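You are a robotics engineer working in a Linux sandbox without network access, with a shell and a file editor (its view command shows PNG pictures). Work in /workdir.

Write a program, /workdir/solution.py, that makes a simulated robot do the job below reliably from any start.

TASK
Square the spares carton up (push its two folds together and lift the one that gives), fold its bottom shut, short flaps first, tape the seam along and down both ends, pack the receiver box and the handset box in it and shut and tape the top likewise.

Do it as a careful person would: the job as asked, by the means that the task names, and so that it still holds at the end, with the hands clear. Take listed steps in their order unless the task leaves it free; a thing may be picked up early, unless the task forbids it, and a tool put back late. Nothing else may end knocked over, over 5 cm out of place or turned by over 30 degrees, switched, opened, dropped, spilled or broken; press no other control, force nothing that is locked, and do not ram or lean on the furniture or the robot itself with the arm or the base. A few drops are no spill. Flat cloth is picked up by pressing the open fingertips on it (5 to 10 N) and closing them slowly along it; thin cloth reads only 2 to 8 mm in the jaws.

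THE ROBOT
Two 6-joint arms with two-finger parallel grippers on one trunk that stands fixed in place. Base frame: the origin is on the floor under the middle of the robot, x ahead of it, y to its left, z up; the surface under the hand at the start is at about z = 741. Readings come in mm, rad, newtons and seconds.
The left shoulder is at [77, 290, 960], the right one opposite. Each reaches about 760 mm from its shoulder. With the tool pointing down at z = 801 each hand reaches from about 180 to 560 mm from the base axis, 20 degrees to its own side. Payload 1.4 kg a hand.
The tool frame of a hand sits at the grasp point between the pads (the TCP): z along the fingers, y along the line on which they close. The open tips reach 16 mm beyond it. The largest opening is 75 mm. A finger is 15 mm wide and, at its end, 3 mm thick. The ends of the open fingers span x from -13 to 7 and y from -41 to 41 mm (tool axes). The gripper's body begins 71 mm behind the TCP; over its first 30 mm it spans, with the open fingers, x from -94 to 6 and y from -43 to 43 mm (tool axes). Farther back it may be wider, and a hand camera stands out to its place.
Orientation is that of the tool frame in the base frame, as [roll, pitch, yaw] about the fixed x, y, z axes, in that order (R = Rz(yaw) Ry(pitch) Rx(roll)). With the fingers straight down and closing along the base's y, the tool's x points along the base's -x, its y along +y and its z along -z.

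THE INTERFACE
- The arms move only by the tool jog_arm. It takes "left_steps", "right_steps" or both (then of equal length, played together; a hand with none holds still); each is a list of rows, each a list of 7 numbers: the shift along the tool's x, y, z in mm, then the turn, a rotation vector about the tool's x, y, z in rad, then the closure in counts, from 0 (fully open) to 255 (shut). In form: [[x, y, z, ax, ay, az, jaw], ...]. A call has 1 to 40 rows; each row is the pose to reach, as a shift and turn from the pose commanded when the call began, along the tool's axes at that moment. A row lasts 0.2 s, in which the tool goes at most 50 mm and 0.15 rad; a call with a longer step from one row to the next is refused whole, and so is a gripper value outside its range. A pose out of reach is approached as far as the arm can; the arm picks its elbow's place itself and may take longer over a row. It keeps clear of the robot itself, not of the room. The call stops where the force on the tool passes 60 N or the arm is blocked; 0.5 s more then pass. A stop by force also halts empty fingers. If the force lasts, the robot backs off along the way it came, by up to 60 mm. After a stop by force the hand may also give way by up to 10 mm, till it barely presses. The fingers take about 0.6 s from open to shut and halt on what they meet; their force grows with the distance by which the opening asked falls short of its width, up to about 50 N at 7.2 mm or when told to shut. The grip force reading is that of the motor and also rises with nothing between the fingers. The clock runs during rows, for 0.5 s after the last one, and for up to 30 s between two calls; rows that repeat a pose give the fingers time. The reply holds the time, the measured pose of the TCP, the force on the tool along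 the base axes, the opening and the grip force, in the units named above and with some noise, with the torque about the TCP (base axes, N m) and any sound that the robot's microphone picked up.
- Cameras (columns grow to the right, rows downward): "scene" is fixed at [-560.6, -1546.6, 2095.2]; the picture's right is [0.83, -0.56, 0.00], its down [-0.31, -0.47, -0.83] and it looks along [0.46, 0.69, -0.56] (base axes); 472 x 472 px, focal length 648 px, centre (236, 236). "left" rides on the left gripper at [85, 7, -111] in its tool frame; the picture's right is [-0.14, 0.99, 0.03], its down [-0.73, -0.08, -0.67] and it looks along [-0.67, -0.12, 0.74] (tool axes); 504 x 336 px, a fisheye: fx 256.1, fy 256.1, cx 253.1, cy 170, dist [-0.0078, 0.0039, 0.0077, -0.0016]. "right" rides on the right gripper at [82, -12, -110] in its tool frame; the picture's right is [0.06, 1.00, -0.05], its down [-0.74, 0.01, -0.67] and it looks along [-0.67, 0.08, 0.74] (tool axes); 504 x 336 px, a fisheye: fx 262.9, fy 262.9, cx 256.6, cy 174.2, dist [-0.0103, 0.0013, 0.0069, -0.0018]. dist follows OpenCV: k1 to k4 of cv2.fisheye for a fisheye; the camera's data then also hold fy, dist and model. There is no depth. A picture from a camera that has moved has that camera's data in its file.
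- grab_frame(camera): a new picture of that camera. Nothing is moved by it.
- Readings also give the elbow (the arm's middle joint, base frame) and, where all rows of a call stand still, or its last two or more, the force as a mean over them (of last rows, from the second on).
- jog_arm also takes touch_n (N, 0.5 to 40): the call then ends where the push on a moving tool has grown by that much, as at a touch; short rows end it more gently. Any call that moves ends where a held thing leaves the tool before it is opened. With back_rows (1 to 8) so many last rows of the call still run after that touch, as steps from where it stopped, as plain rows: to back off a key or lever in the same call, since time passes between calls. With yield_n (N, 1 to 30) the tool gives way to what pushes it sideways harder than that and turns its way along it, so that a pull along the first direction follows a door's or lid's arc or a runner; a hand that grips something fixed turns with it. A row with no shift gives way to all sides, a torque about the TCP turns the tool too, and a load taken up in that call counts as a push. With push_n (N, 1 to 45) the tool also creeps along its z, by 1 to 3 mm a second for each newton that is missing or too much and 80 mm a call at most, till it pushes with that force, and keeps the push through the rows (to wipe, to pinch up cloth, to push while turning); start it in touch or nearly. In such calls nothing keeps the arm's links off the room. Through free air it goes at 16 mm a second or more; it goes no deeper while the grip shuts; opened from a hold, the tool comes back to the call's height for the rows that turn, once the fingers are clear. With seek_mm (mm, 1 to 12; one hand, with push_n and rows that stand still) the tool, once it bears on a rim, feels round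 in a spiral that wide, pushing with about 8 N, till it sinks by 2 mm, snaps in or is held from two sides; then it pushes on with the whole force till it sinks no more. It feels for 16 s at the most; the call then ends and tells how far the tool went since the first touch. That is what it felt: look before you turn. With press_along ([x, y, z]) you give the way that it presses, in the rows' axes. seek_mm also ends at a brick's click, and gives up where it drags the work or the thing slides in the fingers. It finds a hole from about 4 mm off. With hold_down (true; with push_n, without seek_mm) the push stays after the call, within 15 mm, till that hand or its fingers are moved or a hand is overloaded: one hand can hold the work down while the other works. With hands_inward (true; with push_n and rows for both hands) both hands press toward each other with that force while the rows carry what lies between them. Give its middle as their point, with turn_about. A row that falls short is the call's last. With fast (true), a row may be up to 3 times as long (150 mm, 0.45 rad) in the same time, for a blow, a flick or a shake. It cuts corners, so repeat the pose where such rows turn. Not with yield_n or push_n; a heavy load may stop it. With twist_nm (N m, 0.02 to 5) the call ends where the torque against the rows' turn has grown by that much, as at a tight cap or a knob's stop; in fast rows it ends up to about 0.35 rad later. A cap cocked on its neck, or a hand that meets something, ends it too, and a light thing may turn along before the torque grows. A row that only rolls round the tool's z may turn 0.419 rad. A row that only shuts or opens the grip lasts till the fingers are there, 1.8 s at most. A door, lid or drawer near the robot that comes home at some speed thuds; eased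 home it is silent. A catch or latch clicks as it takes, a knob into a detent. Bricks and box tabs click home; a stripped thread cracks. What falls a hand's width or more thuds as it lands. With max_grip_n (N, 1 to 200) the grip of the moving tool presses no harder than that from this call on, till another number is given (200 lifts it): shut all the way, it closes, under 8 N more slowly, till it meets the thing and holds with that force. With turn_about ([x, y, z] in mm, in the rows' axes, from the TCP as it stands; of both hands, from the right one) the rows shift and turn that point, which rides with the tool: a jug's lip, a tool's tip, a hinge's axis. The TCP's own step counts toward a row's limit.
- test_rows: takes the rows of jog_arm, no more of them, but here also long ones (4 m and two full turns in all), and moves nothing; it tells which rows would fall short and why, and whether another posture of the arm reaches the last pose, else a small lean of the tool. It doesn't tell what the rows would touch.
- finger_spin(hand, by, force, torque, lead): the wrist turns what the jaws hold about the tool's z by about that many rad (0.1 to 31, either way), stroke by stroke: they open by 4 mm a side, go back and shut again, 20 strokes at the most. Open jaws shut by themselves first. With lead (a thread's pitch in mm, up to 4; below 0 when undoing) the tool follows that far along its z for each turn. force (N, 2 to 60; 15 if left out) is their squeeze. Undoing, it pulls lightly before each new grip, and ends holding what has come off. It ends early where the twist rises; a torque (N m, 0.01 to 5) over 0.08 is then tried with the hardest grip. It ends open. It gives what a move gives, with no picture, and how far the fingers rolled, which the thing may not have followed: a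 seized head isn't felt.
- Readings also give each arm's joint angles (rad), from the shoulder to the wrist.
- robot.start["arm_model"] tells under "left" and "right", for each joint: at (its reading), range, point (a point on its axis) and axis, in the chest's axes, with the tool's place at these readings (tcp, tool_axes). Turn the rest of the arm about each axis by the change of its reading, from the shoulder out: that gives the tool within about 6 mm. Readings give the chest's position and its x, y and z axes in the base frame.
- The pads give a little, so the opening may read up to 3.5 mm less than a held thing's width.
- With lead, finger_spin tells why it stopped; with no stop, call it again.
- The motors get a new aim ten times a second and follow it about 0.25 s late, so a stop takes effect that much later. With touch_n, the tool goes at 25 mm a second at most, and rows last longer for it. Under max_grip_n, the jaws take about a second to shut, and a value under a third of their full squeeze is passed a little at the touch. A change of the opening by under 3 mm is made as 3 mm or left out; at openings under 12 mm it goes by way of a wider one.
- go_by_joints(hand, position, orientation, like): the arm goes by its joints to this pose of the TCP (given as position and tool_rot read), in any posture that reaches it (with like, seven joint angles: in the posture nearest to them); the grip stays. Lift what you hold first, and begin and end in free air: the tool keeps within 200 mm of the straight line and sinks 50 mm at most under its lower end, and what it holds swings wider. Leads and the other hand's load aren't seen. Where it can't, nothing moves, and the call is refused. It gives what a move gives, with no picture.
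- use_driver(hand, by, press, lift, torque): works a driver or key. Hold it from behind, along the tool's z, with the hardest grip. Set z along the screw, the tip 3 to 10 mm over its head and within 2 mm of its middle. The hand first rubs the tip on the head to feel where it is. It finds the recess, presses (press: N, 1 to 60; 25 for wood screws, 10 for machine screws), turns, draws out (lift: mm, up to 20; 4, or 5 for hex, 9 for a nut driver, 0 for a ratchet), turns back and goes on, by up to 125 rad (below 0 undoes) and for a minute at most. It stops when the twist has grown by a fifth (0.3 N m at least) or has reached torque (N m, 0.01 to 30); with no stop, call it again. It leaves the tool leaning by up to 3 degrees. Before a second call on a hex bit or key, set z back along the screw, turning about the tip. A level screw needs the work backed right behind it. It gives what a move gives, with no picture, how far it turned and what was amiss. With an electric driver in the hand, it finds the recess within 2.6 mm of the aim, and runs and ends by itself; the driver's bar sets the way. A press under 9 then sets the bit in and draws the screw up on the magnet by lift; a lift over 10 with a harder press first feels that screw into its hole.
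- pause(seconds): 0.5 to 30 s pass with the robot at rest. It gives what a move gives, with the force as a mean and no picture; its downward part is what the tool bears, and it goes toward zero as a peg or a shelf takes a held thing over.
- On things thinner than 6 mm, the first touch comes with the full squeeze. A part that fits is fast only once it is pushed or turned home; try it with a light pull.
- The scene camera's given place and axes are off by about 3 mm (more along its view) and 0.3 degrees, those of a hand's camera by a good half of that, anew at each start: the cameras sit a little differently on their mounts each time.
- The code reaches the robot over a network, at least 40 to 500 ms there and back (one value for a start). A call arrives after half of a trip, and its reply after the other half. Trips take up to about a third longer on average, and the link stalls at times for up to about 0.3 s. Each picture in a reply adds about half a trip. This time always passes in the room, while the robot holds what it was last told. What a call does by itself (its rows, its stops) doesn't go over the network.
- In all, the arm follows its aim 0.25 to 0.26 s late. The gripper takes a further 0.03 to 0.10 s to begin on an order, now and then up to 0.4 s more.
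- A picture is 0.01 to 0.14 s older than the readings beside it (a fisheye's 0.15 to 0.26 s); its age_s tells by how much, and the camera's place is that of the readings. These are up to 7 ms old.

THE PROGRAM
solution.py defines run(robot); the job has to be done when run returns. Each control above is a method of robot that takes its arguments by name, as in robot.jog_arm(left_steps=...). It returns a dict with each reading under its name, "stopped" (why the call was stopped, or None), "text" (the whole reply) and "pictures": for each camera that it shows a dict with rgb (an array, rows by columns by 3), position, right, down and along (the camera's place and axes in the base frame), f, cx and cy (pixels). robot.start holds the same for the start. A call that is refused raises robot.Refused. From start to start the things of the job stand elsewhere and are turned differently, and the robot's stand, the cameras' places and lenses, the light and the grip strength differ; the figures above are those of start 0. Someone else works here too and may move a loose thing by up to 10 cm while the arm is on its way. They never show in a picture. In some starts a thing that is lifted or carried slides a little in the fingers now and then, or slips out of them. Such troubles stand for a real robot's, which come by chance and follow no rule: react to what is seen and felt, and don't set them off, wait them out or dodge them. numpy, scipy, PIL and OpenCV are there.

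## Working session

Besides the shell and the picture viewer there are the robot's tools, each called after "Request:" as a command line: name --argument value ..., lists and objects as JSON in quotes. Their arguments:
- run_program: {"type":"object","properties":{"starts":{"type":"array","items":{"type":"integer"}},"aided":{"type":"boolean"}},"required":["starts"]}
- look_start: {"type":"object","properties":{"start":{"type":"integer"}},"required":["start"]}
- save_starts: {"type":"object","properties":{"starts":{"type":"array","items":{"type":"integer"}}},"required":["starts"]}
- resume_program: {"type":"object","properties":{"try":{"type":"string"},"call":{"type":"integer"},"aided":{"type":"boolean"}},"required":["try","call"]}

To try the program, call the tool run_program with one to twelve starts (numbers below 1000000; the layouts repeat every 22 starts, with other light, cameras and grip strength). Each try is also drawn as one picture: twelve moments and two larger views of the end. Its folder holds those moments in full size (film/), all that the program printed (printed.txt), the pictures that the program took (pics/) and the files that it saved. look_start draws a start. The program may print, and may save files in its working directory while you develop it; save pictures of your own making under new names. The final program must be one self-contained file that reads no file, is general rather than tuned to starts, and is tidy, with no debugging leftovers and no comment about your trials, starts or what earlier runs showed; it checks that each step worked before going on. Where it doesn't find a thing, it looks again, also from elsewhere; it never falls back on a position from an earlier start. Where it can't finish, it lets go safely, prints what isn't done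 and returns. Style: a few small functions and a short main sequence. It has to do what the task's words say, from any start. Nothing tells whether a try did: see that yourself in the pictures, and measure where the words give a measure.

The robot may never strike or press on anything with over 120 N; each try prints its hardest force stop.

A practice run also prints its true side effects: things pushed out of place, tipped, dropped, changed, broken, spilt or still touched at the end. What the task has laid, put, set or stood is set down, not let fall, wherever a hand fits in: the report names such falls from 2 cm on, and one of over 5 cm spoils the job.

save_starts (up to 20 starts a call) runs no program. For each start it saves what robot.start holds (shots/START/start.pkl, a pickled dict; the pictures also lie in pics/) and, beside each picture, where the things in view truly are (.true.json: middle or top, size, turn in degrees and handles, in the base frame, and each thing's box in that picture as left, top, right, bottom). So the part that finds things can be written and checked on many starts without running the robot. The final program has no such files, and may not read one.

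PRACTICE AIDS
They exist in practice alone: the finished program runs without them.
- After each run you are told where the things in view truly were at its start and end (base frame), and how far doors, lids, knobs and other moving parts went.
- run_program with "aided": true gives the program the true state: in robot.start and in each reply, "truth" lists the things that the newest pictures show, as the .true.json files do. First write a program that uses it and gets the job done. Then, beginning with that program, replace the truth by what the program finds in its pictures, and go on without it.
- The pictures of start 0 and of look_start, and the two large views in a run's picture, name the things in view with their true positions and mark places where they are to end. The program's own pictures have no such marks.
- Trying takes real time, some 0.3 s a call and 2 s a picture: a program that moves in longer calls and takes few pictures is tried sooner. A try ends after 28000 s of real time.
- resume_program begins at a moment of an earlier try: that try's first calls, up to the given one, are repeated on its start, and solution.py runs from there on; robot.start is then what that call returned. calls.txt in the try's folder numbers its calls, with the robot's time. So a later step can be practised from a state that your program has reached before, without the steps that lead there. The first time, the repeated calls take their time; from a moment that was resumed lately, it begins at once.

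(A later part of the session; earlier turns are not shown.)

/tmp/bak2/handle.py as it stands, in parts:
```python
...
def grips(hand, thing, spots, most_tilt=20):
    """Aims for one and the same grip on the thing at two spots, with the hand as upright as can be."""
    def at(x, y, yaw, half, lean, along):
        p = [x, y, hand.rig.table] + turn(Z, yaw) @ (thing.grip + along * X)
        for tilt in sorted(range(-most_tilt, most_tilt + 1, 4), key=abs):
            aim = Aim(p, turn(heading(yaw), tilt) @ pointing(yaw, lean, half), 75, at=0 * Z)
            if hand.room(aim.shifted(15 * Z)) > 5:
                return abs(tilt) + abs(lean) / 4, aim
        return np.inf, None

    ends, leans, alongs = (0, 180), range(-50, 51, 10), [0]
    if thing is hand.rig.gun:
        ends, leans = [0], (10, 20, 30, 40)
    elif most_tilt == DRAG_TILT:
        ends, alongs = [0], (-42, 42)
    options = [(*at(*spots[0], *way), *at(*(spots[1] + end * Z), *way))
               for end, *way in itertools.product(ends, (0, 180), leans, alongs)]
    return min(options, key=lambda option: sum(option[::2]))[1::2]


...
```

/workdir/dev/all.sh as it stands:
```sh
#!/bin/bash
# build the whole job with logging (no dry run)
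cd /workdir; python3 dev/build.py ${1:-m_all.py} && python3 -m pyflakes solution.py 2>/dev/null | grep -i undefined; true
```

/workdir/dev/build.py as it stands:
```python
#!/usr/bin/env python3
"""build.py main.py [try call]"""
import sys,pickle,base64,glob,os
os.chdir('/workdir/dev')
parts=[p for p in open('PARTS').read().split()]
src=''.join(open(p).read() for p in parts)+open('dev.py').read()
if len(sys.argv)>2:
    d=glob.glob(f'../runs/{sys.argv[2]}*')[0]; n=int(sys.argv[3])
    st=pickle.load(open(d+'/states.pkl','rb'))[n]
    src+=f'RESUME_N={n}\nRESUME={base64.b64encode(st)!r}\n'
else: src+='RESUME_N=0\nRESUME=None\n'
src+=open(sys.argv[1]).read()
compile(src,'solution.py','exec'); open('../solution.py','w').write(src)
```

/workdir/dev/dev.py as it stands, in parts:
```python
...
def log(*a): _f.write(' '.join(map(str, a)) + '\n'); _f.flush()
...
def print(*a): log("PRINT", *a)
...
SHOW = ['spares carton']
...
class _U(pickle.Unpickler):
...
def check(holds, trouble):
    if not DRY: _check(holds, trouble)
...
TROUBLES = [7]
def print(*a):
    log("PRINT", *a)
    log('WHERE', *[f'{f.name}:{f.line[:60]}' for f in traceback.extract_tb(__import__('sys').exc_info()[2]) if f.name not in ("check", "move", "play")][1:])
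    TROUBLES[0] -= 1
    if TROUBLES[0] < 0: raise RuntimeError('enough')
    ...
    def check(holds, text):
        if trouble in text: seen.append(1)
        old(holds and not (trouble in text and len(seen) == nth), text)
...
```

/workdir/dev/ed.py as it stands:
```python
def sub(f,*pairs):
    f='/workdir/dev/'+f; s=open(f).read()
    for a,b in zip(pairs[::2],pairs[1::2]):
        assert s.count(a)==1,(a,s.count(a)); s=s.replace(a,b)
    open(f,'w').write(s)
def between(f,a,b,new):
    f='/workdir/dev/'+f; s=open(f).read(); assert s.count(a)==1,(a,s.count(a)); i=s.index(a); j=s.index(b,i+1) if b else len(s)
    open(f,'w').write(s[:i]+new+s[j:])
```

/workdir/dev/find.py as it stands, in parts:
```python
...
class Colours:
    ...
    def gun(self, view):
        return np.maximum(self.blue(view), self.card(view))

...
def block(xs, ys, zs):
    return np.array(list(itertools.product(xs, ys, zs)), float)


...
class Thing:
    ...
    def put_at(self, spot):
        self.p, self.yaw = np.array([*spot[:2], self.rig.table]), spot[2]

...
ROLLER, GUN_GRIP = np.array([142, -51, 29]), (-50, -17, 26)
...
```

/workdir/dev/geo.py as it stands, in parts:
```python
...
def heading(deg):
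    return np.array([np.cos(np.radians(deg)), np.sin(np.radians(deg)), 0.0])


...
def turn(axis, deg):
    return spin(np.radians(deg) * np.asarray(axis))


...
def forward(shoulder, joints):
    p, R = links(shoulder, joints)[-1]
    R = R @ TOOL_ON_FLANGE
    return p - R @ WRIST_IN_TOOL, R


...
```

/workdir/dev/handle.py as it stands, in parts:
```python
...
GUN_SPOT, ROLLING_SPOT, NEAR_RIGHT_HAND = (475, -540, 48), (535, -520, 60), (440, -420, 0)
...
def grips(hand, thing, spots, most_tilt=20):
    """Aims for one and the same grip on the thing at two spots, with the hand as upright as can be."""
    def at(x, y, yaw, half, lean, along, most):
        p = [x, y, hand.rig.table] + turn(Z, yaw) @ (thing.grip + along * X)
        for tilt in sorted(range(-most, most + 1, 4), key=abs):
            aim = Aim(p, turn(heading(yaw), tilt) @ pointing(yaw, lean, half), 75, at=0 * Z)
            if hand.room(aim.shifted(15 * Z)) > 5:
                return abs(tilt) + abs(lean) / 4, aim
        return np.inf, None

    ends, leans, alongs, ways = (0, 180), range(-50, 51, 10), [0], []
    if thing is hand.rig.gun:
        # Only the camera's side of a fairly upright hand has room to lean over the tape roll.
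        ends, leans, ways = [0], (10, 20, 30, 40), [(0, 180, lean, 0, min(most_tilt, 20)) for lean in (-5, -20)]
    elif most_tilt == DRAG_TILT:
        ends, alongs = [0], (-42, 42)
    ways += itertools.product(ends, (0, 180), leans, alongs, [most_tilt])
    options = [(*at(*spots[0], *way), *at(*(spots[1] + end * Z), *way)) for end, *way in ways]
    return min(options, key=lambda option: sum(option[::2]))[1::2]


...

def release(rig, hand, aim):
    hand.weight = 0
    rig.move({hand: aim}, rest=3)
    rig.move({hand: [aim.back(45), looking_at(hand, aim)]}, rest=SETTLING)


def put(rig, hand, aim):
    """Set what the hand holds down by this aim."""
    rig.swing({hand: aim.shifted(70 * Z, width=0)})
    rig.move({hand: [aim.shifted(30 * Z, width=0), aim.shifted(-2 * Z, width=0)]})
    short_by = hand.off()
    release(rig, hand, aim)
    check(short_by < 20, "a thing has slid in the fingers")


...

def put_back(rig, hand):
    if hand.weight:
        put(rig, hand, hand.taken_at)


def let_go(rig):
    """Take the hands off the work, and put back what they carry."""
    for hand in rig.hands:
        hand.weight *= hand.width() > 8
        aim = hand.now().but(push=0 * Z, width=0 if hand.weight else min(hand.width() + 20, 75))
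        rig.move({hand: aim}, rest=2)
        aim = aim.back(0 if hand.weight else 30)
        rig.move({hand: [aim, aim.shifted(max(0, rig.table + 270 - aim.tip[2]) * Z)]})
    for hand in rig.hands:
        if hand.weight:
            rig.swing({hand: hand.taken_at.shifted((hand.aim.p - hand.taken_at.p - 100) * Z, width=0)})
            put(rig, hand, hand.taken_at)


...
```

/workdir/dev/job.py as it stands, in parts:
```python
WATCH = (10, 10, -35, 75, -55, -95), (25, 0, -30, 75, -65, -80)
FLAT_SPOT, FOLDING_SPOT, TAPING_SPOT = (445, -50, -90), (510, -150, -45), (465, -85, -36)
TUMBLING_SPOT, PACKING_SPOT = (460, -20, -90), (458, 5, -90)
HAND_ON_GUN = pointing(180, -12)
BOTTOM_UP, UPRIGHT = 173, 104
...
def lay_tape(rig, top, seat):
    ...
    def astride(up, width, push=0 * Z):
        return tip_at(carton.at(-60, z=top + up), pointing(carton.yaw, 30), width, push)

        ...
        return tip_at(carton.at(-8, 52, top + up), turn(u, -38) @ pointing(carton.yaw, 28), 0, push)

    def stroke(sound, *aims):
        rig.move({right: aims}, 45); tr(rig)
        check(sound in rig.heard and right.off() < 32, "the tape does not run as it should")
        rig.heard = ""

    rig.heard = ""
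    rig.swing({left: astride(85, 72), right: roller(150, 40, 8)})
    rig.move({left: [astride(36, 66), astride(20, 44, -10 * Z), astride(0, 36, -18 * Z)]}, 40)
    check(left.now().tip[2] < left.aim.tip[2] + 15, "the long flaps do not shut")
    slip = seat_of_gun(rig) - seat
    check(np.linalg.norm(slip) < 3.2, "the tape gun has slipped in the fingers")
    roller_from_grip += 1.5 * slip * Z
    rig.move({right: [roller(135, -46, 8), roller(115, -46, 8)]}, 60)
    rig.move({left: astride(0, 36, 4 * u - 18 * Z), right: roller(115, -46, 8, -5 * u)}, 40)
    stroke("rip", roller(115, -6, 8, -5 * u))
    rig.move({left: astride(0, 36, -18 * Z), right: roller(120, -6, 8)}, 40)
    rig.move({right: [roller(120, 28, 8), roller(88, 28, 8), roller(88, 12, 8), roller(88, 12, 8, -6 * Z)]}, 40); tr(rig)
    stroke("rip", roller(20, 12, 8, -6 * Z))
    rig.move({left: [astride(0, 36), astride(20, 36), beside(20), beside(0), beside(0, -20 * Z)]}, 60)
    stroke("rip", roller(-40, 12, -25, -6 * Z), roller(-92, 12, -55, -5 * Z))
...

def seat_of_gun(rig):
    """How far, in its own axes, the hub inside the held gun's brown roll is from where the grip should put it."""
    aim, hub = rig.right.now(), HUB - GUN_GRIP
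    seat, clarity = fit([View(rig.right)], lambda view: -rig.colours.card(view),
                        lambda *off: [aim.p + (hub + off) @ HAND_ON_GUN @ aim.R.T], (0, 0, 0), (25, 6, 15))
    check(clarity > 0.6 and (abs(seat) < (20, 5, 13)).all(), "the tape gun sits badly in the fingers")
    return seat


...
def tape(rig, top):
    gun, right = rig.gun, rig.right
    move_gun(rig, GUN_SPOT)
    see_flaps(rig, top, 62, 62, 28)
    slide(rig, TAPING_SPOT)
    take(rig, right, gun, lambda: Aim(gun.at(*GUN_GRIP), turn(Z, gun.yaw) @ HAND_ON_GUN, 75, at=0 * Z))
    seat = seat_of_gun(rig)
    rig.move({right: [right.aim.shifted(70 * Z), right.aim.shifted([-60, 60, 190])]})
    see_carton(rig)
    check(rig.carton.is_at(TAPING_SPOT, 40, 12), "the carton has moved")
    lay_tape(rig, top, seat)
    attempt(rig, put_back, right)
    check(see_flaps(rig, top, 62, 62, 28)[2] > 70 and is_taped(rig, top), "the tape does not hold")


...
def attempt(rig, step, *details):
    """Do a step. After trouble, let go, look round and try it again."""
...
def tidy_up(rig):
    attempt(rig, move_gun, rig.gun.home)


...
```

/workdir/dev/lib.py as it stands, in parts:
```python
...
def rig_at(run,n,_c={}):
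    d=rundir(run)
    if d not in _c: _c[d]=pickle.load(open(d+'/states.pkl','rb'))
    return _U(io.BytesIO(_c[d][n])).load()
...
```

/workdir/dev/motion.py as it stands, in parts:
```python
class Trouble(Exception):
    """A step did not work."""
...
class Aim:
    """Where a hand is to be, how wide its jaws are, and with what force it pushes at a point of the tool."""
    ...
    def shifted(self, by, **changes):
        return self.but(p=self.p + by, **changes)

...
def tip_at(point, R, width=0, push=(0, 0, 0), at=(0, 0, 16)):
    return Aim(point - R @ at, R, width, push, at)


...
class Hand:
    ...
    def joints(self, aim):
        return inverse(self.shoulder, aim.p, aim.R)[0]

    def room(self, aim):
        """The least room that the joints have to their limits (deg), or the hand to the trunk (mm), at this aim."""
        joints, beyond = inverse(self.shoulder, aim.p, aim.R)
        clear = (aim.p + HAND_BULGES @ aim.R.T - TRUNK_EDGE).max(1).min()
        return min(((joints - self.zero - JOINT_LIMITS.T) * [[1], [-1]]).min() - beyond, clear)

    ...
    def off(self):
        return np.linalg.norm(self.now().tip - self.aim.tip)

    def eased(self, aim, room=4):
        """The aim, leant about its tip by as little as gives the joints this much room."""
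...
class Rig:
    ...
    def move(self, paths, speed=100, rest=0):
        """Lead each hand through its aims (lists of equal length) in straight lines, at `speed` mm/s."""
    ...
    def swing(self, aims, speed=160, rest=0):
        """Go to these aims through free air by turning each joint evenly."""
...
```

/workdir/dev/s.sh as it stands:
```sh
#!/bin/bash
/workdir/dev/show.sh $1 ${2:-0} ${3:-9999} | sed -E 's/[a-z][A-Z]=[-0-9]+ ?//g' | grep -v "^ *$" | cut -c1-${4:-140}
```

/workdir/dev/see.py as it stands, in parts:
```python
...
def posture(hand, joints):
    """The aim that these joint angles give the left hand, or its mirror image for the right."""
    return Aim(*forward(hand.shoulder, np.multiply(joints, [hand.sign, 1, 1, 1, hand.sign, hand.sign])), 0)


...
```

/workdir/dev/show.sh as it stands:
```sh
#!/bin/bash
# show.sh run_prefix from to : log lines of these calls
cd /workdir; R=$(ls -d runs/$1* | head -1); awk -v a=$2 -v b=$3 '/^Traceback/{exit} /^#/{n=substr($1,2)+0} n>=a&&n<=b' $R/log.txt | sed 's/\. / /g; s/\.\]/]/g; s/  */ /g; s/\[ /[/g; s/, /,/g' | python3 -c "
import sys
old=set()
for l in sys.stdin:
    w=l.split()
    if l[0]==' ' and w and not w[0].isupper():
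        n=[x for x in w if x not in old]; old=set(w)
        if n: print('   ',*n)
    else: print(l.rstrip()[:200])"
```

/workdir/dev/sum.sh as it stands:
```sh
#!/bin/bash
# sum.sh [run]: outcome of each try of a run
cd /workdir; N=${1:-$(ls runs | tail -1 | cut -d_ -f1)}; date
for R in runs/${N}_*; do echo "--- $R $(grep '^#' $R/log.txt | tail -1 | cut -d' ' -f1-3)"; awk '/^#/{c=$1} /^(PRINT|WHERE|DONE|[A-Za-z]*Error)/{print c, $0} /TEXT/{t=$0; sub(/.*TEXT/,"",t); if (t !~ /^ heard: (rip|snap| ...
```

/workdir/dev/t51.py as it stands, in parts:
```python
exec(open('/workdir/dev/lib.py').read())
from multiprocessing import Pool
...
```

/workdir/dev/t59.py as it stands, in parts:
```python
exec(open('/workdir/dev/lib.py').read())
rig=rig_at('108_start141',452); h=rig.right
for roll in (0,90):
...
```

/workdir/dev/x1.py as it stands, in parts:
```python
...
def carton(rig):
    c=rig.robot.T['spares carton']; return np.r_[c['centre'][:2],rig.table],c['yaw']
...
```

```bash
cd /workdir/dev && python3 - <<'EOF'
from ed import sub,between
sub('handle.py','''    short_by = hand.off()
    release(rig, hand, aim)
    check(short_by < 20, "a thing has slid in the fingers")
''','''    release(rig, hand, aim)
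''','''        # Only the camera's side of a fairly upright hand has room to lean over the tape roll.
        ends, leans, ways = [0], (10, 20, 30, 40), [(0, 180, lean, 0, min(most_tilt, 20)) for lean in (-5, -20)]
''','''        ends, leans = [0], (10, 20, 30, 40)
        # If the nose points back, the hand has to lean over the tape roll. Only its camera's side has room for that.
        ways = [(0, 180, lean, 0, min(most_tilt, 20)) for lean in (-5, -20) if heading(spots[0][2])[0] < 0]
''')
EOF
cd ..; python3 dev/t60.py; python3 dev/t51.py; cat > dev/t61.py <<'EOF'
exec(open('/workdir/dev/lib.py').read())
rig=rig_at('108_start141',396); h=rig.right; gun=rig.gun; carton=rig.carton
P=(np.vstack(gun.solids+gun.rest)-GUN_GRIP)@HAND_ON_GUN
B=np.vstack([block((-94,6),(-43,43),(-71,-166)),block((70,105),(-25,25),(-95,-130))])
def roller(along,up,lean,top=104):
    R = turn(Z, carton.yaw) @ turn(Y, 90 + lean) @ turn(X, 90) @ HAND_ON_GUN
    return tip_at(carton.at(along, 0, top + up), R, 0, 0*Z, (ROLLER - GUN_GRIP) @ HAND_ON_GUN)
def dist(Q):
    q=abs((Q-carton.p)@turn(Z,carton.yaw))[:,:2]-[103,73]; return np.linalg.norm(q.clip(0),axis=1).min()
for cs in ((465,-85,-36),(465,-120,-47),(435,-85,-25),(495,-60,-25)):
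  for gs in (GUN_SPOT,(490,-520,57),(460,-555,39)):
    carton.put_at(cs); gun.put_at(gs)
    for back,up,lift in ((230,60,70),):
        a=Aim(gun.at(*GUN_GRIP)+lift*Z, turn(Z, gun.yaw) @ HAND_ON_GUN, 0); b=roller(150,up-104,8).shifted(-back*heading(carton.yaw+90))
        j0,j1=h.joints(a),h.joints(b); F=[forward(h.shoulder,j0+s*(j1-j0)) for s in np.linspace(0,1,9)]
        print(cs,gs,j1.round(),'room %.0f'%h.room(b),'gun',[round((p+P@R.T)[:,2].min()-rig.table) for p,R in F],'hand',min(round((p+B@R.T)[:,2].min()-rig.table) for p,R in F),'carton',min(round(dist(p+P@R.T)) for p,R in F))
EOF
python3 dev/t61.py
```

```text
0:. 1:. 2:. 3:. 4:. 5:. 6:d18 7:d5 8:r 9:. 10:d5 11:. 12:. 13:. 14:. 15:. 16:. 17:. 18:r 19:. 20:. 21:.
            -180   -160   -140   -120   -100    -80    -60    -40    -20      0     20     40     60     80    100    120    140    160
480 -420       .      .      .      .      .      .      .      .      .      .      .      .      .      .      .      .      .      .
560 -330       .      .      .      .      .      .      .      .      .      .      .      .      .      .      .      .      .      .
680 -300       p      p      p     d5     d5     d5      .      .      .      .      .      .     d5     d9     d9      p      p      p
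740 -330       p      p      p    d12    d12     d9     d6      .      .      .      r     d6    d9r    d15    d15      p      p      p
700 -150       p      p      p      p     d9     d9     d5      .      .      .      .      .     d5    d5r    d11   d11r      p      p
500 -560       .      .      .      .      .      .      .      .      .      .      .      .      .     d6      .      .     d6      .
600 -500       p      p     d6      .      .      .      .      .      .      .      .      .     d6     d6     d6      p      p      p
520 -680       p     d6     d6     d6      .      .      .      .      .      .      .     d6     d8      p      p      p      p      p
0 [ 475. -514.   58.] 0 (0, 10) | 1 [ 638. -448.  -25.] 0 (0, 20) | 2 [ 503. -521.   33.] 0 (0, 10) | 3 [ 578. -674.  -17.] 0 (0, 40) | 4 [ 538. -497.   18.] 0 (0, 10) | 5 [ 640. -656.  -19.] 0 (-8, 40) | 6 [ 611. -675.   75.] 180 (-56, 10) (-4, 10) | 7 [ 582. -571.   43.] 60 (-16, 10) (-4, 10) | 8 [ 555. -581.   40.] 0 (-12, 10) | 9 [ 592. -473.  -15.] 0 (0, 10) | 10 [ 529. -633.   48.] 60 (-20, 10) (-8, 10) | 11 [ 594. -518.  -10.] 0 (0, 20) | 12 [ 529. -532.   56.] 0 (-8, 10) | 13 [ 442. -621.   31.] 0 (0, 10) | 14 [ 502. -545.   49.] 0 (0, 10) | 15 [ 528. -563.    7.] 0 (0, 10) | 16 [ 575. -512.   46.] 0 (-8, 10) | 17 [ 487. -539.   76.] 0 (-4, 10) | 18 [ 549. -538.   61.] 0 (-12, 10) | 19 [ 507. -360.    3.] 0 (0, 10) | 20 [ 657. -393.   22.] 0 (0, 30) | 21 [ 441. -600.   50.] 0 (0, 10) | 
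(465, -85, -36) (475, -540, 48) [-32.  32.  -6.  55.  78. -72.] room 9 gun [70, 88, 97, 95, 86, 75, 62, 41, 45] hand 146 carton 101
(465, -85, -36) (490, -520, 57) [-32.  32.  -6.  55.  78. -72.] room 9 gun [70, 87, 95, 93, 84, 74, 61, 41, 45] hand 146 carton 98
(465, -85, -36) (460, -555, 39) [-32.  32.  -6.  55.  78. -72.] room 9 gun [70, 89, 99, 98, 88, 76, 65, 41, 45] hand 146 carton 101
(465, -120, -47) (475, -540, 48) [-42.  19.  14.  42.  77. -66.] room 10 gun [70, 90, 100, 99, 90, 80, 66, 44, 45] hand 146 carton 66
(465, -120, -47) (490, -520, 57) [-42.  19.  14.  42.  77. -66.] room 10 gun [70, 89, 98, 98, 90, 80, 65, 44, 45] hand 146 carton 65
(465, -120, -47) (460, -555, 39) [-42.  19.  14.  42.  77. -66.] room 10 gun [70, 90, 101, 100, 92, 80, 68, 44, 45] hand 146 carton 67
(435, -85, -25) (475, -540, 48) [ -29.   58.  -50.  106.   77. -106.] room -17 gun [70, 88, 102, 103, 93, 79, 68, 42, 45] hand 146 carton 110
(435, -85, -25) (490, -520, 57) [ -29.   58.  -50.  106.   77. -106.] room -17 gun [70, 88, 101, 100, 90, 77, 65, 41, 45] hand 146 carton 100
(435, -85, -25) (460, -555, 39) [ -29.   58.  -50.  106.   77. -106.] room -17 gun [70, 88, 101, 106, 96, 82, 72, 43, 45] hand 146 carton 119
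(495, -60, -25) (475, -540, 48) [-23.  68. -70.  92.  78. -80.] room -3 gun [70, 88, 97, 95, 86, 74, 62, 40, 45] hand 146 carton 133
(495, -60, -25) (490, -520, 57) [-23.  68. -70.  92.  78. -80.] room -3 gun [70, 87, 94, 92, 82, 71, 59, 39, 45] hand 146 carton 133
(495, -60, -25) (460, -555, 39) [-23.  68. -70.  92.  78. -80.] room -3 gun [70, 90, 100, 100, 90, 78, 66, 42, 45] hand 146 carton 133
```

```bash
cd /workdir && python3 - <<'EOF'
s=open('dev/t61.py').read(); s=s[:s.index('for cs in')]+'''
gun.put_at(GUN_SPOT)
for pos,yaw,lean in (((460,-380,60),-66,8),((450,-370,60),-60,25),((440,-360,55),-66,30)):
  print(pos,yaw,lean)
  for cs in ((465,-85,-36),(465,-120,-47),(435,-85,-25),(495,-60,-25)):
    carton.put_at(cs)
    a=Aim(gun.at(*GUN_GRIP)+50*Z, turn(Z, gun.yaw) @ HAND_ON_GUN, 0)
    b=tip_at(pos+rig.table*Z, turn(Z, yaw) @ turn(Y, 90 + lean) @ turn(X, 90) @ HAND_ON_GUN, 0, 0*Z, (ROLLER - GUN_GRIP) @ HAND_ON_GUN)
    def path(a,b):
        j0,j1=h.joints(a),h.joints(h.eased(b)); F=[forward(h.shoulder,j0+s*(j1-j0)) for s in np.linspace(0,1,7)]
        return j1.round(),'room %.0f'%h.room(b),'gun',[round((p+P@R.T)[:,2].min()-rig.table) for p,R in F],'carton',min(round(dist(p+P@R.T)) for p,R in F)
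    if cs[2]==-36: print('  ',*path(a,b),b.p.round())
    for top in (104,173): print('     ',cs,*path(b,roller(150,-46,8,top)))
'''
open('dev/t61.py','w').write(s)
EOF
python3 dev/t61.py | sed 's/  */ /g; s/\. / /g'
```

```text
(460, -380, 60) -66 8
 [-36 11 34 -20 59 -13.] room 28 gun [50, 62, 64, 63, 63, 42, 45] carton 109 [ 487 -434 988.]
 (465, -85, -36) [ -4 38 -5 -10 58 -12.] room 29 gun [45, 48, 50, 50, 49, 47, 43] carton 35
 (465, -85, -36) [ -4 35 -16 4 58 -12.] room 29 gun [45, 58, 70, 82, 93, 103, 112] carton 35
 (465, -120, -47) [-11 29 10 -18 54 -9.] room 33 gun [45, 46, 47, 47, 46, 45, 43] carton 35
 (465, -120, -47) [-11 25 0 -4 54 -9.] room 33 gun [45, 56, 67, 79, 90, 101, 112] carton 35
 (435, -85, -25) [ -2 42 -14 2 65 -19.] room 22 gun [45, 49, 51, 51, 50, 47, 43] carton 35
 (435, -85, -25) [ -2 40 -26 16 65 -19.] room 22 gun [45, 59, 71, 83, 94, 104, 112] carton 35
 (495, -60, -25) [ 1 59 -44 12 63 -16.] room 24 gun [45, 54, 60, 61, 58, 52, 43] carton 35
 (495, -60, -25) [ 0 57 -53 20 63 -13.] room -9 gun [45, 64, 80, 93, 102, 109, 111] carton 34
(450, -370, 60) -60 25
 [-40 28 15 -5 71 -10.] room 16 gun [50, 61, 64, 61, 57, 53, 37] carton 110 [ 509 -465 963.]
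 (465, -85, -36) [ -4 38 -5 -10 58 -12.] room 29 gun [37, 35, 34, 35, 36, 39, 43] carton 35
 (465, -85, -36) [ -4 35 -16 4 58 -12.] room 29 gun [37, 46, 56, 68, 81, 96, 112] carton 35
 (465, -120, -47) [-11 29 10 -18 54 -9.] room 33 gun [37, 34, 32, 33, 34, 38, 43] carton 35
 (465, -120, -47) [-11 25 0 -4 54 -9.] room 33 gun [37, 45, 55, 66, 80, 95, 112] carton 35
 (435, -85, -25) [ -2 42 -14 2 65 -19.] room 22 gun [37, 37, 37, 38, 39, 41, 43] carton 35
 (435, -85, -25) [ -2 40 -26 16 65 -19.] room 22 gun [37, 47, 58, 71, 84, 97, 112] carton 35
 (495, -60, -25) [ 1 59 -44 12 63 -16.] room 24 gun [37, 39, 40, 41, 42, 43, 43] carton 35
 (495, -60, -25) [ 0 57 -53 20 63 -13.] room -9 gun [37, 49, 61, 74, 86, 99, 111] carton 34
(440, -360, 55) -66 30
 [-42 27 23 -18 69 1.] room 18 gun [50, 56, 57, 53, 50, 51, 30] carton 112 [ 494 -473 947.]
 (465, -85, -36) [ -4 38 -5 -10 58 -12.] room 29 gun [30, 29, 29, 31, 33, 38, 43] carton 35
 (465, -85, -36) [ -4 35 -16 4 58 -12.] room 29 gun [30, 39, 50, 63, 77, 94, 112] carton 35
 (465, -120, -47) [-11 29 10 -18 54 -9.] room 33 gun [30, 28, 28, 29, 32, 37, 43] carton 35
 (465, -120, -47) [-11 25 0 -4 54 -9.] room 33 gun [30, 38, 49, 62, 77, 93, 112] carton 35
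 (435, -85, -25) [ -2 42 -14 2 65 -19.] room 22 gun [30, 30, 30, 32, 35, 38, 43] carton 35
 (435, -85, -25) [ -2 40 -26 16 65 -19.] room 22 gun [30, 39, 51, 64, 79, 95, 112] carton 35
 (495, -60, -25) [ 1 59 -44 12 63 -16.] room 24 gun [30, 32, 34, 36, 38, 41, 43] carton 35
 (495, -60, -25) [ 0 57 -53 20 63 -13.] room -9 gun [30, 41, 54, 68, 82, 97, 111] carton 34
```

```bash
cd /workdir/dev && python3 - <<'EOF'
from ed import sub,between
between('handle.py','def put_back','def let_go','')
sub('job.py','''    rig.swing({left: astride(85, 72), right: roller(150, 40, 8)})
''','''    rig.move({right: right.aim.shifted(50 * Z)})
    rig.swing({right: posture(right, NOSE_DOWN)})
    rig.swing({left: astride(85, 72), right: roller(150, -20, 8)})
''','''    rig.move({right: [right.aim.shifted(70 * Z), right.aim.shifted([-60, 60, 190])]})
''','','attempt(rig, put_back, right)','attempt(rig, lay_gun_down)',
'''def seat_of_gun''','''def lay_gun_down(rig):
    if rig.right.weight:
        rig.swing({rig.right: posture(rig.right, NOSE_DOWN)})
        put(rig, rig.right, rig.right.taken_at)


def seat_of_gun''','''FLAT_SPOT, FOLDING_SPOT,''','''# The gun is turned nose down and back again close over the table, where a fall does least harm.
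NOSE_DOWN = 36, 11, 34, -20, -59, 13
FLAT_SPOT, FOLDING_SPOT,''')
EOF
cd ..; tail -12 dev/dev.py; cat > dev/m.py <<'EOF'
def main(rig):
    rig.gun.put_at((744.1, -290.3, 128.6)); TROUBLES[0]=2
    attempt(rig, tape, UPRIGHT); tidy_up(rig)
SHOW+=['blue tape gun']
EOF
python3 dev/build.py m.py 108_start141 452
```

```text
    return np.linalg.norm(np.subtract(LAYOUTS, c), axis=1).argmin() if c else None
def inject(trouble, nth=1):
    """make the nth check with this text fail"""
    global check
    old, seen = check, []
    def check(holds, text):
        if trouble in text: seen.append(1)
        old(holds and not (trouble in text and len(seen) == nth), text)
import faulthandler, resource
faulthandler.enable(open('fault.txt', 'w'))
_find_gun = find_gun
def find_gun(rig, views): _find_gun(rig, views); log('   ROLL', rig.gun.roll, rig.gun.spot)
```

Request:
resume_program --try "108_start141" --call 452 --aided true

```text
start 141: the program ran to its end; ended at 1738 s after 203 calls; force stops 0; side effects: none; picture: runs/111_start141/film.png
truly, at the start (base frame, mm): spares carton middle [450.0, -85.0, 744.0], turned -69.0 degrees; receiver box middle [386.0, 134.0, 759.0], turned -41.0 degrees; spares carton inside top [408.0, -101.0, 816.0], turned -69.0 degrees; handset box middle [598.0, 100.0, 756.0], turned 53.0 degrees; spares carton front bottom flap middle [369.0, -116.0, 744.0], turned to 0.0 degrees (shut 90.0, open 0.0); spares carton back bottom flap middle [420.0, -247.0, 753.0], turned to 0.0 degrees (shut 90.0, open 0.0); spares carton left bottom flap middle [362.0, -87.0, 750.0], turned to 0.0 degrees (shut 90.0, open 0.0); spares carton right bottom flap middle [435.0, -273.0, 746.0], turned to -0.0 degrees (shut 90.0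, open 0.0); spares carton back wall middle [501.0, -215.0, 753.0], turned to 178.0 degrees (shut 90.0, open 0.0); spares carton left wall middle [439.0, -57.0, 750.0], turned to 2.0 degrees (shut 90.0, open 0.0); spares carton right wall middle [512.0, -243.0, 746.0], turned to 2.0 degrees (shut 90.0, open 0.0); spares carton left top flap middle [515.0, -27.0, 750.0], turned to 0.0 degrees (shut 90.0, open 0.0); spares carton front top flap middle [530.0, -53.0, 744.0], turned to 0.0 degrees (shut 90.0, open 0.0); spares carton back top flap middle [581.0, -184.0, 753.0], turned to 0.0 degrees (shut 90.0, open 0.0); spares carton right top flap middle [588.0, -213.0, 746.0], turned to -0.0 degrees (shut 90.0, open 0.0); blue tape gun middle [591.0, -473.0, 771.0], turned -16.0 degrees
truly, at the end (base frame, mm): spares carton middle [492.0, -19.0, 795.0], turned -36.0 degrees; blue tape gun middle [591.0, -474.0, 771.0], turned -16.0 degrees; spares carton back wall middle [413.0, -139.0, 795.0], turned to 92.7 degrees (shut 90.0, open 0.0); spares carton right wall middle [535.0, -138.0, 795.0], turned to 87.3 degrees (shut 90.0, open 0.0); spares carton right top flap middle [506.0, -119.0, 841.0], turned to 90.3 degrees (shut 90.0, open 0.0); spares carton back top flap middle [434.0, -110.0, 845.0], turned to 90.3 degrees (shut 90.0, open 0.0); spares carton front top flap middle [471.0, -48.0, 845.0], turned to 90.4 degrees (shut 90.0, open 0.0); spares carton left top flap middle [400.0, -39.0, 841.0], turned to 91.3 degrees (shut 90.0, open 0.0)
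truly, parts that move: spares carton front bottom flap turns from 90 (shut) to 0 (open) degrees: 0 at the start, 0 to 90 on the way, 90 at the end; spares carton back bottom flap turns from 90 (shut) to 0 (open) degrees: 0 at the start, 0 to 90 on the way, 90 at the end; spares carton left bottom flap turns from 90 (shut) to 0 (open) degrees: 0 at the start, 0 to 89.7 on the way, 89.7 at the end; spares carton right bottom flap turns from 90 (shut) to 0 (open) degrees: -0 at the start, -0 to 89.7 on the way, 89.7 at the end; spares carton back wall turns from 90 (shut) to 0 (open) degrees: 178 at the start, 92.7 to 178 on the way, 92.7 at the end; spares carton left wall turns from 90 (shut) to 0 (open) degrees: 2 at the start, 2 to 87.3 on the way, 87.3 at the end; spares carton right wall turns from 90 (shut) to 0 (open) degrees: 2 at the start, 2 to 87.3 on the way, 87.3 at the end; spares carton left top flap turns from 90 (shut) to 0 (open) degrees: 0 at the start, 0 to 91.4 on the way, 91.3 at the end
```

```bash
cd /workdir && dev/s.sh 111 | grep -v look_round | sed -E 's/spa\[[^ ]* ?//' | grep -v "^ *$" | head -70; cat > dev/m.py <<'EOF'
def main(rig):
    TROUBLES[0]=2
    for box in rig.boxes: attempt(rig, pack, box)
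SHOW+=['receiver box','handset box']
EOF
python3 dev/build.py m.py 108_start148 298
```

```text
#453 paw 1237 R [713 -272 869] e [1 -1 5] w21
    blu[746,-290,771]y128t0
#454 paw 1246 R [556 -349 801] e [5 11 0] w21 f [-3 -1 -7]
    blu[580,-347,771]y152t0
#455 paw 1252 R [529 -361 951] e [-1 1 -1] w21
    blu[551,-359,771]y151t0
    blu[551,-359,771]y151t0
    blu[551,-359,771]y151t0
    blu[551,-359,771]y151t0
 SEEN tape gun [549.7 -360 ] 152.4 err [-1.3 -1 ] 1.4 clarity 0.89
 ROLL 0 [549.7 -360 152.4]
#504 carry 1346 L [320 367 1048] e [-3 2 1] w0
#505 take 1350 R [532 -332 893] e [0 1 0] w75
 SEEN tape gun [548.4 -359.4] 151.7 err [-2.6 -0.4] 0.7 clarity 0.85
#507 take 1352 R [573 -354 878] e [-1 0 1] w75
#508 take 1354 R [600 -368 769] e [1 -1 3] w75
#509 take 1357 R [600 -368 769] e [1 0 3] w22
    blu[550,-359,771]y151t0
#510 carry 1358 R [600 -368 839] e [3 0 -2] w22
    blu[551,-360,835]y151t0
#511 put 1363 R [454 -589 839] e [-4 -1 -2] w22
    blu[471,-541,834]y47t0
#512 put 1365 R [454 -589 767] e [-2 -4 7] w22 f [1 0 -2]
    blu[473,-544,771]y47t0
#513 release 1366 R [454 -589 769] e [-1 -4 4] w75
#514 release 1370 R [497 -525 890] e [1 0 -1] w75
 SEEN tape gun [474.1 -543.8] 47.8 err [1.1 0.2] 0.8 clarity 0.88
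#516 see_carton 1376 L [453 190 1272] e [2 0 0] w0 R [448 -190 1279] e [0 2 6] w0
 SEEN carton [437.6 -52.1] -53.4 err [2.6 -0.1] 0.4 clarity 0.97
 SIZES [89.4 50.5 48.3]
#519 see_carton 1383 L [453 190 1272] e [2 0 0] w0 R [448 -190 1279] e [0 2 6] w0
 SEEN carton [437.9 -53 ] -53.4 err [2.9 -1 ] 0.5 clarity 0.96
#522 shove 1391 L [435 68 882] e [-1 1 0] w73 R [441 -174 882] e [0 0 -2] w72
    blu[473,-544,771]y47t0
#523 shove 1398 L [426 29 882] e [1 1 -2] w73 R [504 -199 882] e [-3 0 0] w72
#524 see_carton 1406 L [453 190 1272] e [-2 0 0] w0 R [448 -190 1279] e [0 0 4] w0
 SEEN carton [465.9 -86.3] -34.0 err [1.9 -0.3] 0.1 clarity 0.96
#527 take 1413 R [458 -577 918] e [0 1 0] w75
    blu[473,-544,771]y47t0
 SEEN tape gun [473.7 -543.9] 47.7 err [0.7 0.1] 0.7 clarity 0.95
#529 take 1415 R [440 -606 882] e [0 1 2] w75
#530 take 1418 R [453 -592 769] e [-1 -1 1] w75
#531 take 1420 R [453 -592 769] e [-1 -1 1] w22
 SEAT [-1.1 -0.6 1.2]
#533 see_carton 1423 L [453 190 1272] e [-2 0 0] w0
 SEEN carton [463 -85.9] -34.1 err [-1 0.1] 0.0 clarity 0.93
#535 lay_tape 1425 R [453 -592 819] e [0 -1 -1] w22
    blu[474,-545,819]y47t0
#536 lay_tape 1432 R [503 -429 983] e [-1 1 -4] w22
    blu[493,-443,932]y83t95
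#537 lay_tape 1437 L [413 -52 932] e [0 2 -2] w72 R [587 -170 827] e [-4 3 1] w22
    blu[646,-202,964]y114t95
#538 lay_tape 1443 L [413 -52 847] e [-1 0 3] w35 f [0 0 -19]
    blu[645,-202,964]y114t95
 SEAT [0.8 -0.2 -3.3]
PRINT Trouble: the tape gun has slipped in the fingers.
WHERE tape:lay_tape(rig,top,seat) lay_tape:check(np.linalg.norm(slip) < 3.2,"the tape gun has slipped
#541 let_go 1446 L [412 -53 850] e [3 1 9] w56 f [0 -1 -3]
#542 let_go 1449 L [400 -44 1013] e [0 1 0] w55
#543 let_go 1450 R [583 -166 828] e [-2 2 1] w22
    blu[645,-200,964]y116t95
#544 let_go 1453 R [583 -166 1013] e [-2 0 1] w22
    blu[635,-210,1149]y99t98
#545 let_go 1460 R [453 -592 1097] e [-1 -2 2] w22
    blu[475,-549,1091]y39t23
#546 put 1463 R [453 -592 839] e [-1 -4 -3] w22
    blu[471,-550,833]y47t5
#547 put 1465 R [453 -592 767] e [4 -3 10] w22 f [0 0 -3]
    blu[477,-548,777]y47t3
#548 release 1466 R [453 -592 769] e [0 -3 3] w75
```

Request:
resume_program --try "108_start148" --call 298 --aided true

```text
start 148: the program ran to its end; ended at 1097 s after 123 calls; force stops 0; side effects: none; picture: runs/112_start148/film.png
truly, at the start (base frame, mm): spares carton middle [378.0, -114.0, 748.0], turned -26.0 degrees; receiver box middle [277.0, 82.0, 764.0], turned 80.0 degrees; spares carton inside top [359.0, -154.0, 819.0], turned -26.0 degrees; handset box middle [429.0, 195.0, 761.0], turned -11.0 degrees; spares carton left bottom flap middle [316.0, -176.0, 754.0], turned to 0.0 degrees (shut 90.0, open 0.0); spares carton front bottom flap middle [341.0, -192.0, 748.0], turned to 0.0 degrees (shut 90.0, open 0.0); spares carton left wall middle [351.0, -101.0, 754.0], turned to 2.0 degrees (shut 90.0, open 0.0); spares carton left top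 flap middle [387.0, -27.0, 754.0], turned to 0.0 degrees (shut 90.0, open 0.0); spares carton back bottom flap middle [467.0, -252.0, 756.0], turned to 0.0 degrees (shut 90.0, open 0.0); spares carton front top flap middle [416.0, -36.0, 748.0], turned to 0.0 degrees (shut 90.0, open 0.0); spares carton back wall middle [505.0, -175.0, 756.0], turned to 178.0 degrees (shut 90.0, open 0.0); spares carton back top flap middle [542.0, -97.0, 756.0], turned to 0.0 degrees (shut 90.0, open 0.0); blue tape gun middle [580.0, -513.0, 775.0], turned 46.0 degrees
truly, at the end (base frame, mm): spares carton middle [545.0, 10.0, 798.0], turned -89.0 degrees; receiver box middle [428.0, -7.0, 781.0], turned 92.0 degrees; spares carton inside top [473.0, 8.0, 754.0], turned -89.0 degrees; handset box middle [516.0, -5.0, 769.0], turned -88.0 degrees; spares carton left top flap middle [470.0, 130.0, 874.0], turned to -36.7 degrees (shut 90.0, open 0.0); spares carton right top flap middle [477.0, -114.0, 875.0], turned to -32.9 degrees (shut 90.0, open 0.0); spares carton back top flap middle [401.0, 4.0, 885.0], turned to -1.3 degrees (shut 90.0, open 0.0)
truly, parts that move: spares carton left bottom flap turns from 90 (shut) to 0 (open) degrees: 0 at the start, 0 to 144.3 on the way, 90 at the end; spares carton front bottom flap turns from 90 (shut) to 0 (open) degrees: 0 at the start, -0.8 to 90.5 on the way, 90.3 at the end; spares carton left wall turns from 90 (shut) to 0 (open) degrees: 2 at the start, 2 to 135 on the way, 88.9 at the end; spares carton left top flap turns from 90 (shut) to 0 (open) degrees: 0 at the start, -73.4 to 2.6 on the way, -36.7 at the end; spares carton back bottom flap turns from 90 (shut) to 0 (open) degrees: 0 at the start, 0 to 90.4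 on the way, 90.3 at the end; spares carton front top flap turns from 90 (shut) to 0 (open) degrees: 0 at the start, -0.9 to 1.7 on the way, -0.9 at the end; spares carton back wall turns from 90 (shut) to 0 (open) degrees: 178 at the start, 45 to 178 on the way, 91.1 at the end; spares carton back top flap turns from 90 (shut) to 0 (open) degrees: 0 at the start, -1.3 to 2.2 on the way, -1.3 at the end
```

```bash
cd /workdir && dev/s.sh 112 | grep -v look_round | sed -E 's/spa\[[^ ]* ?//' | grep -v "^ *$" | grep -A22 -m1 " paw "; dev/sum.sh 112 | cut -c1-100
```

```text
#319 paw 871 L [425 357 868] e [0 0 1] w20
#320 paw 878 L [427 317 938] e [0 2 0] w20
    rec[417,317,774]y-177t90 han[419,407,761]y3t0
PRINT Trouble: the fingers do not get round the receiver box.
WHERE pack:lay_in(rig,box,2 * before - 1) lay_in:take(rig,left,box,grip) take:aim = straddle(rig,hand,thing,grip) straddle:raise Trouble(f"t
#322 let_go 880 L [427 320 937] e [1 0 4] w41
#323 let_go 882 L [427 319 1016] e [0 -1 1] w41
#324 let_go 884 R [443 -184 1284] e [0 0 0] w20
#325 let_go 885 R [427 -206 1297] e [-1 1 1] w20
 SEEN tape gun [477.4 -546.6] 49.4 err [-4.6 3.4] 0.4 clarity 0.98
 ROLL 0 [477.4 -546.6 49.4]
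 SEEN receiver box [420.5 320.8] 1.8 err [3.5 3.8] -1.2 clarity 0.99
 SIZES [116.4 37.7 56.3]
 SEEN handset box [422.9 411.3] 2.1 err [3.9 4.3] -0.9 clarity 0.98
 SIZES [137.7 53.3 32.2]
#374 see_carton 990 L [451 196 1274] e [4 0 0] w0 R [447 -184 1280] e [2 1 0] w0
 SEEN carton [468.6 8.5] -87.8 err [4.1 5 ] -0.3 clarity 0.97
#379 take 998 L [360 319 912] e [0 1 0] w75
 SEEN receiver box [420.7 320.4] 2.1 err [3.7 3.4] -0.9 clarity 0.94
 SIZES [116.8 37.6]
#381 take 1000 L [405 320 890] e [0 0 0] w75
#382 take 1003 L [421 320 776] e [-1 -1 -1] w75
#383 take 1008 L [421 320 776] e [-1 -1 -2] w36
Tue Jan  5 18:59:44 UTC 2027
--- runs/112_start148 #417 see_carton 1095
#320 PRINT Trouble: the fingers do not get round the receiver box.
#320 WHERE pack:lay_in(rig, box, 2 * before - 1) lay_in:take(rig, left, box, grip) take:aim = stradd
```

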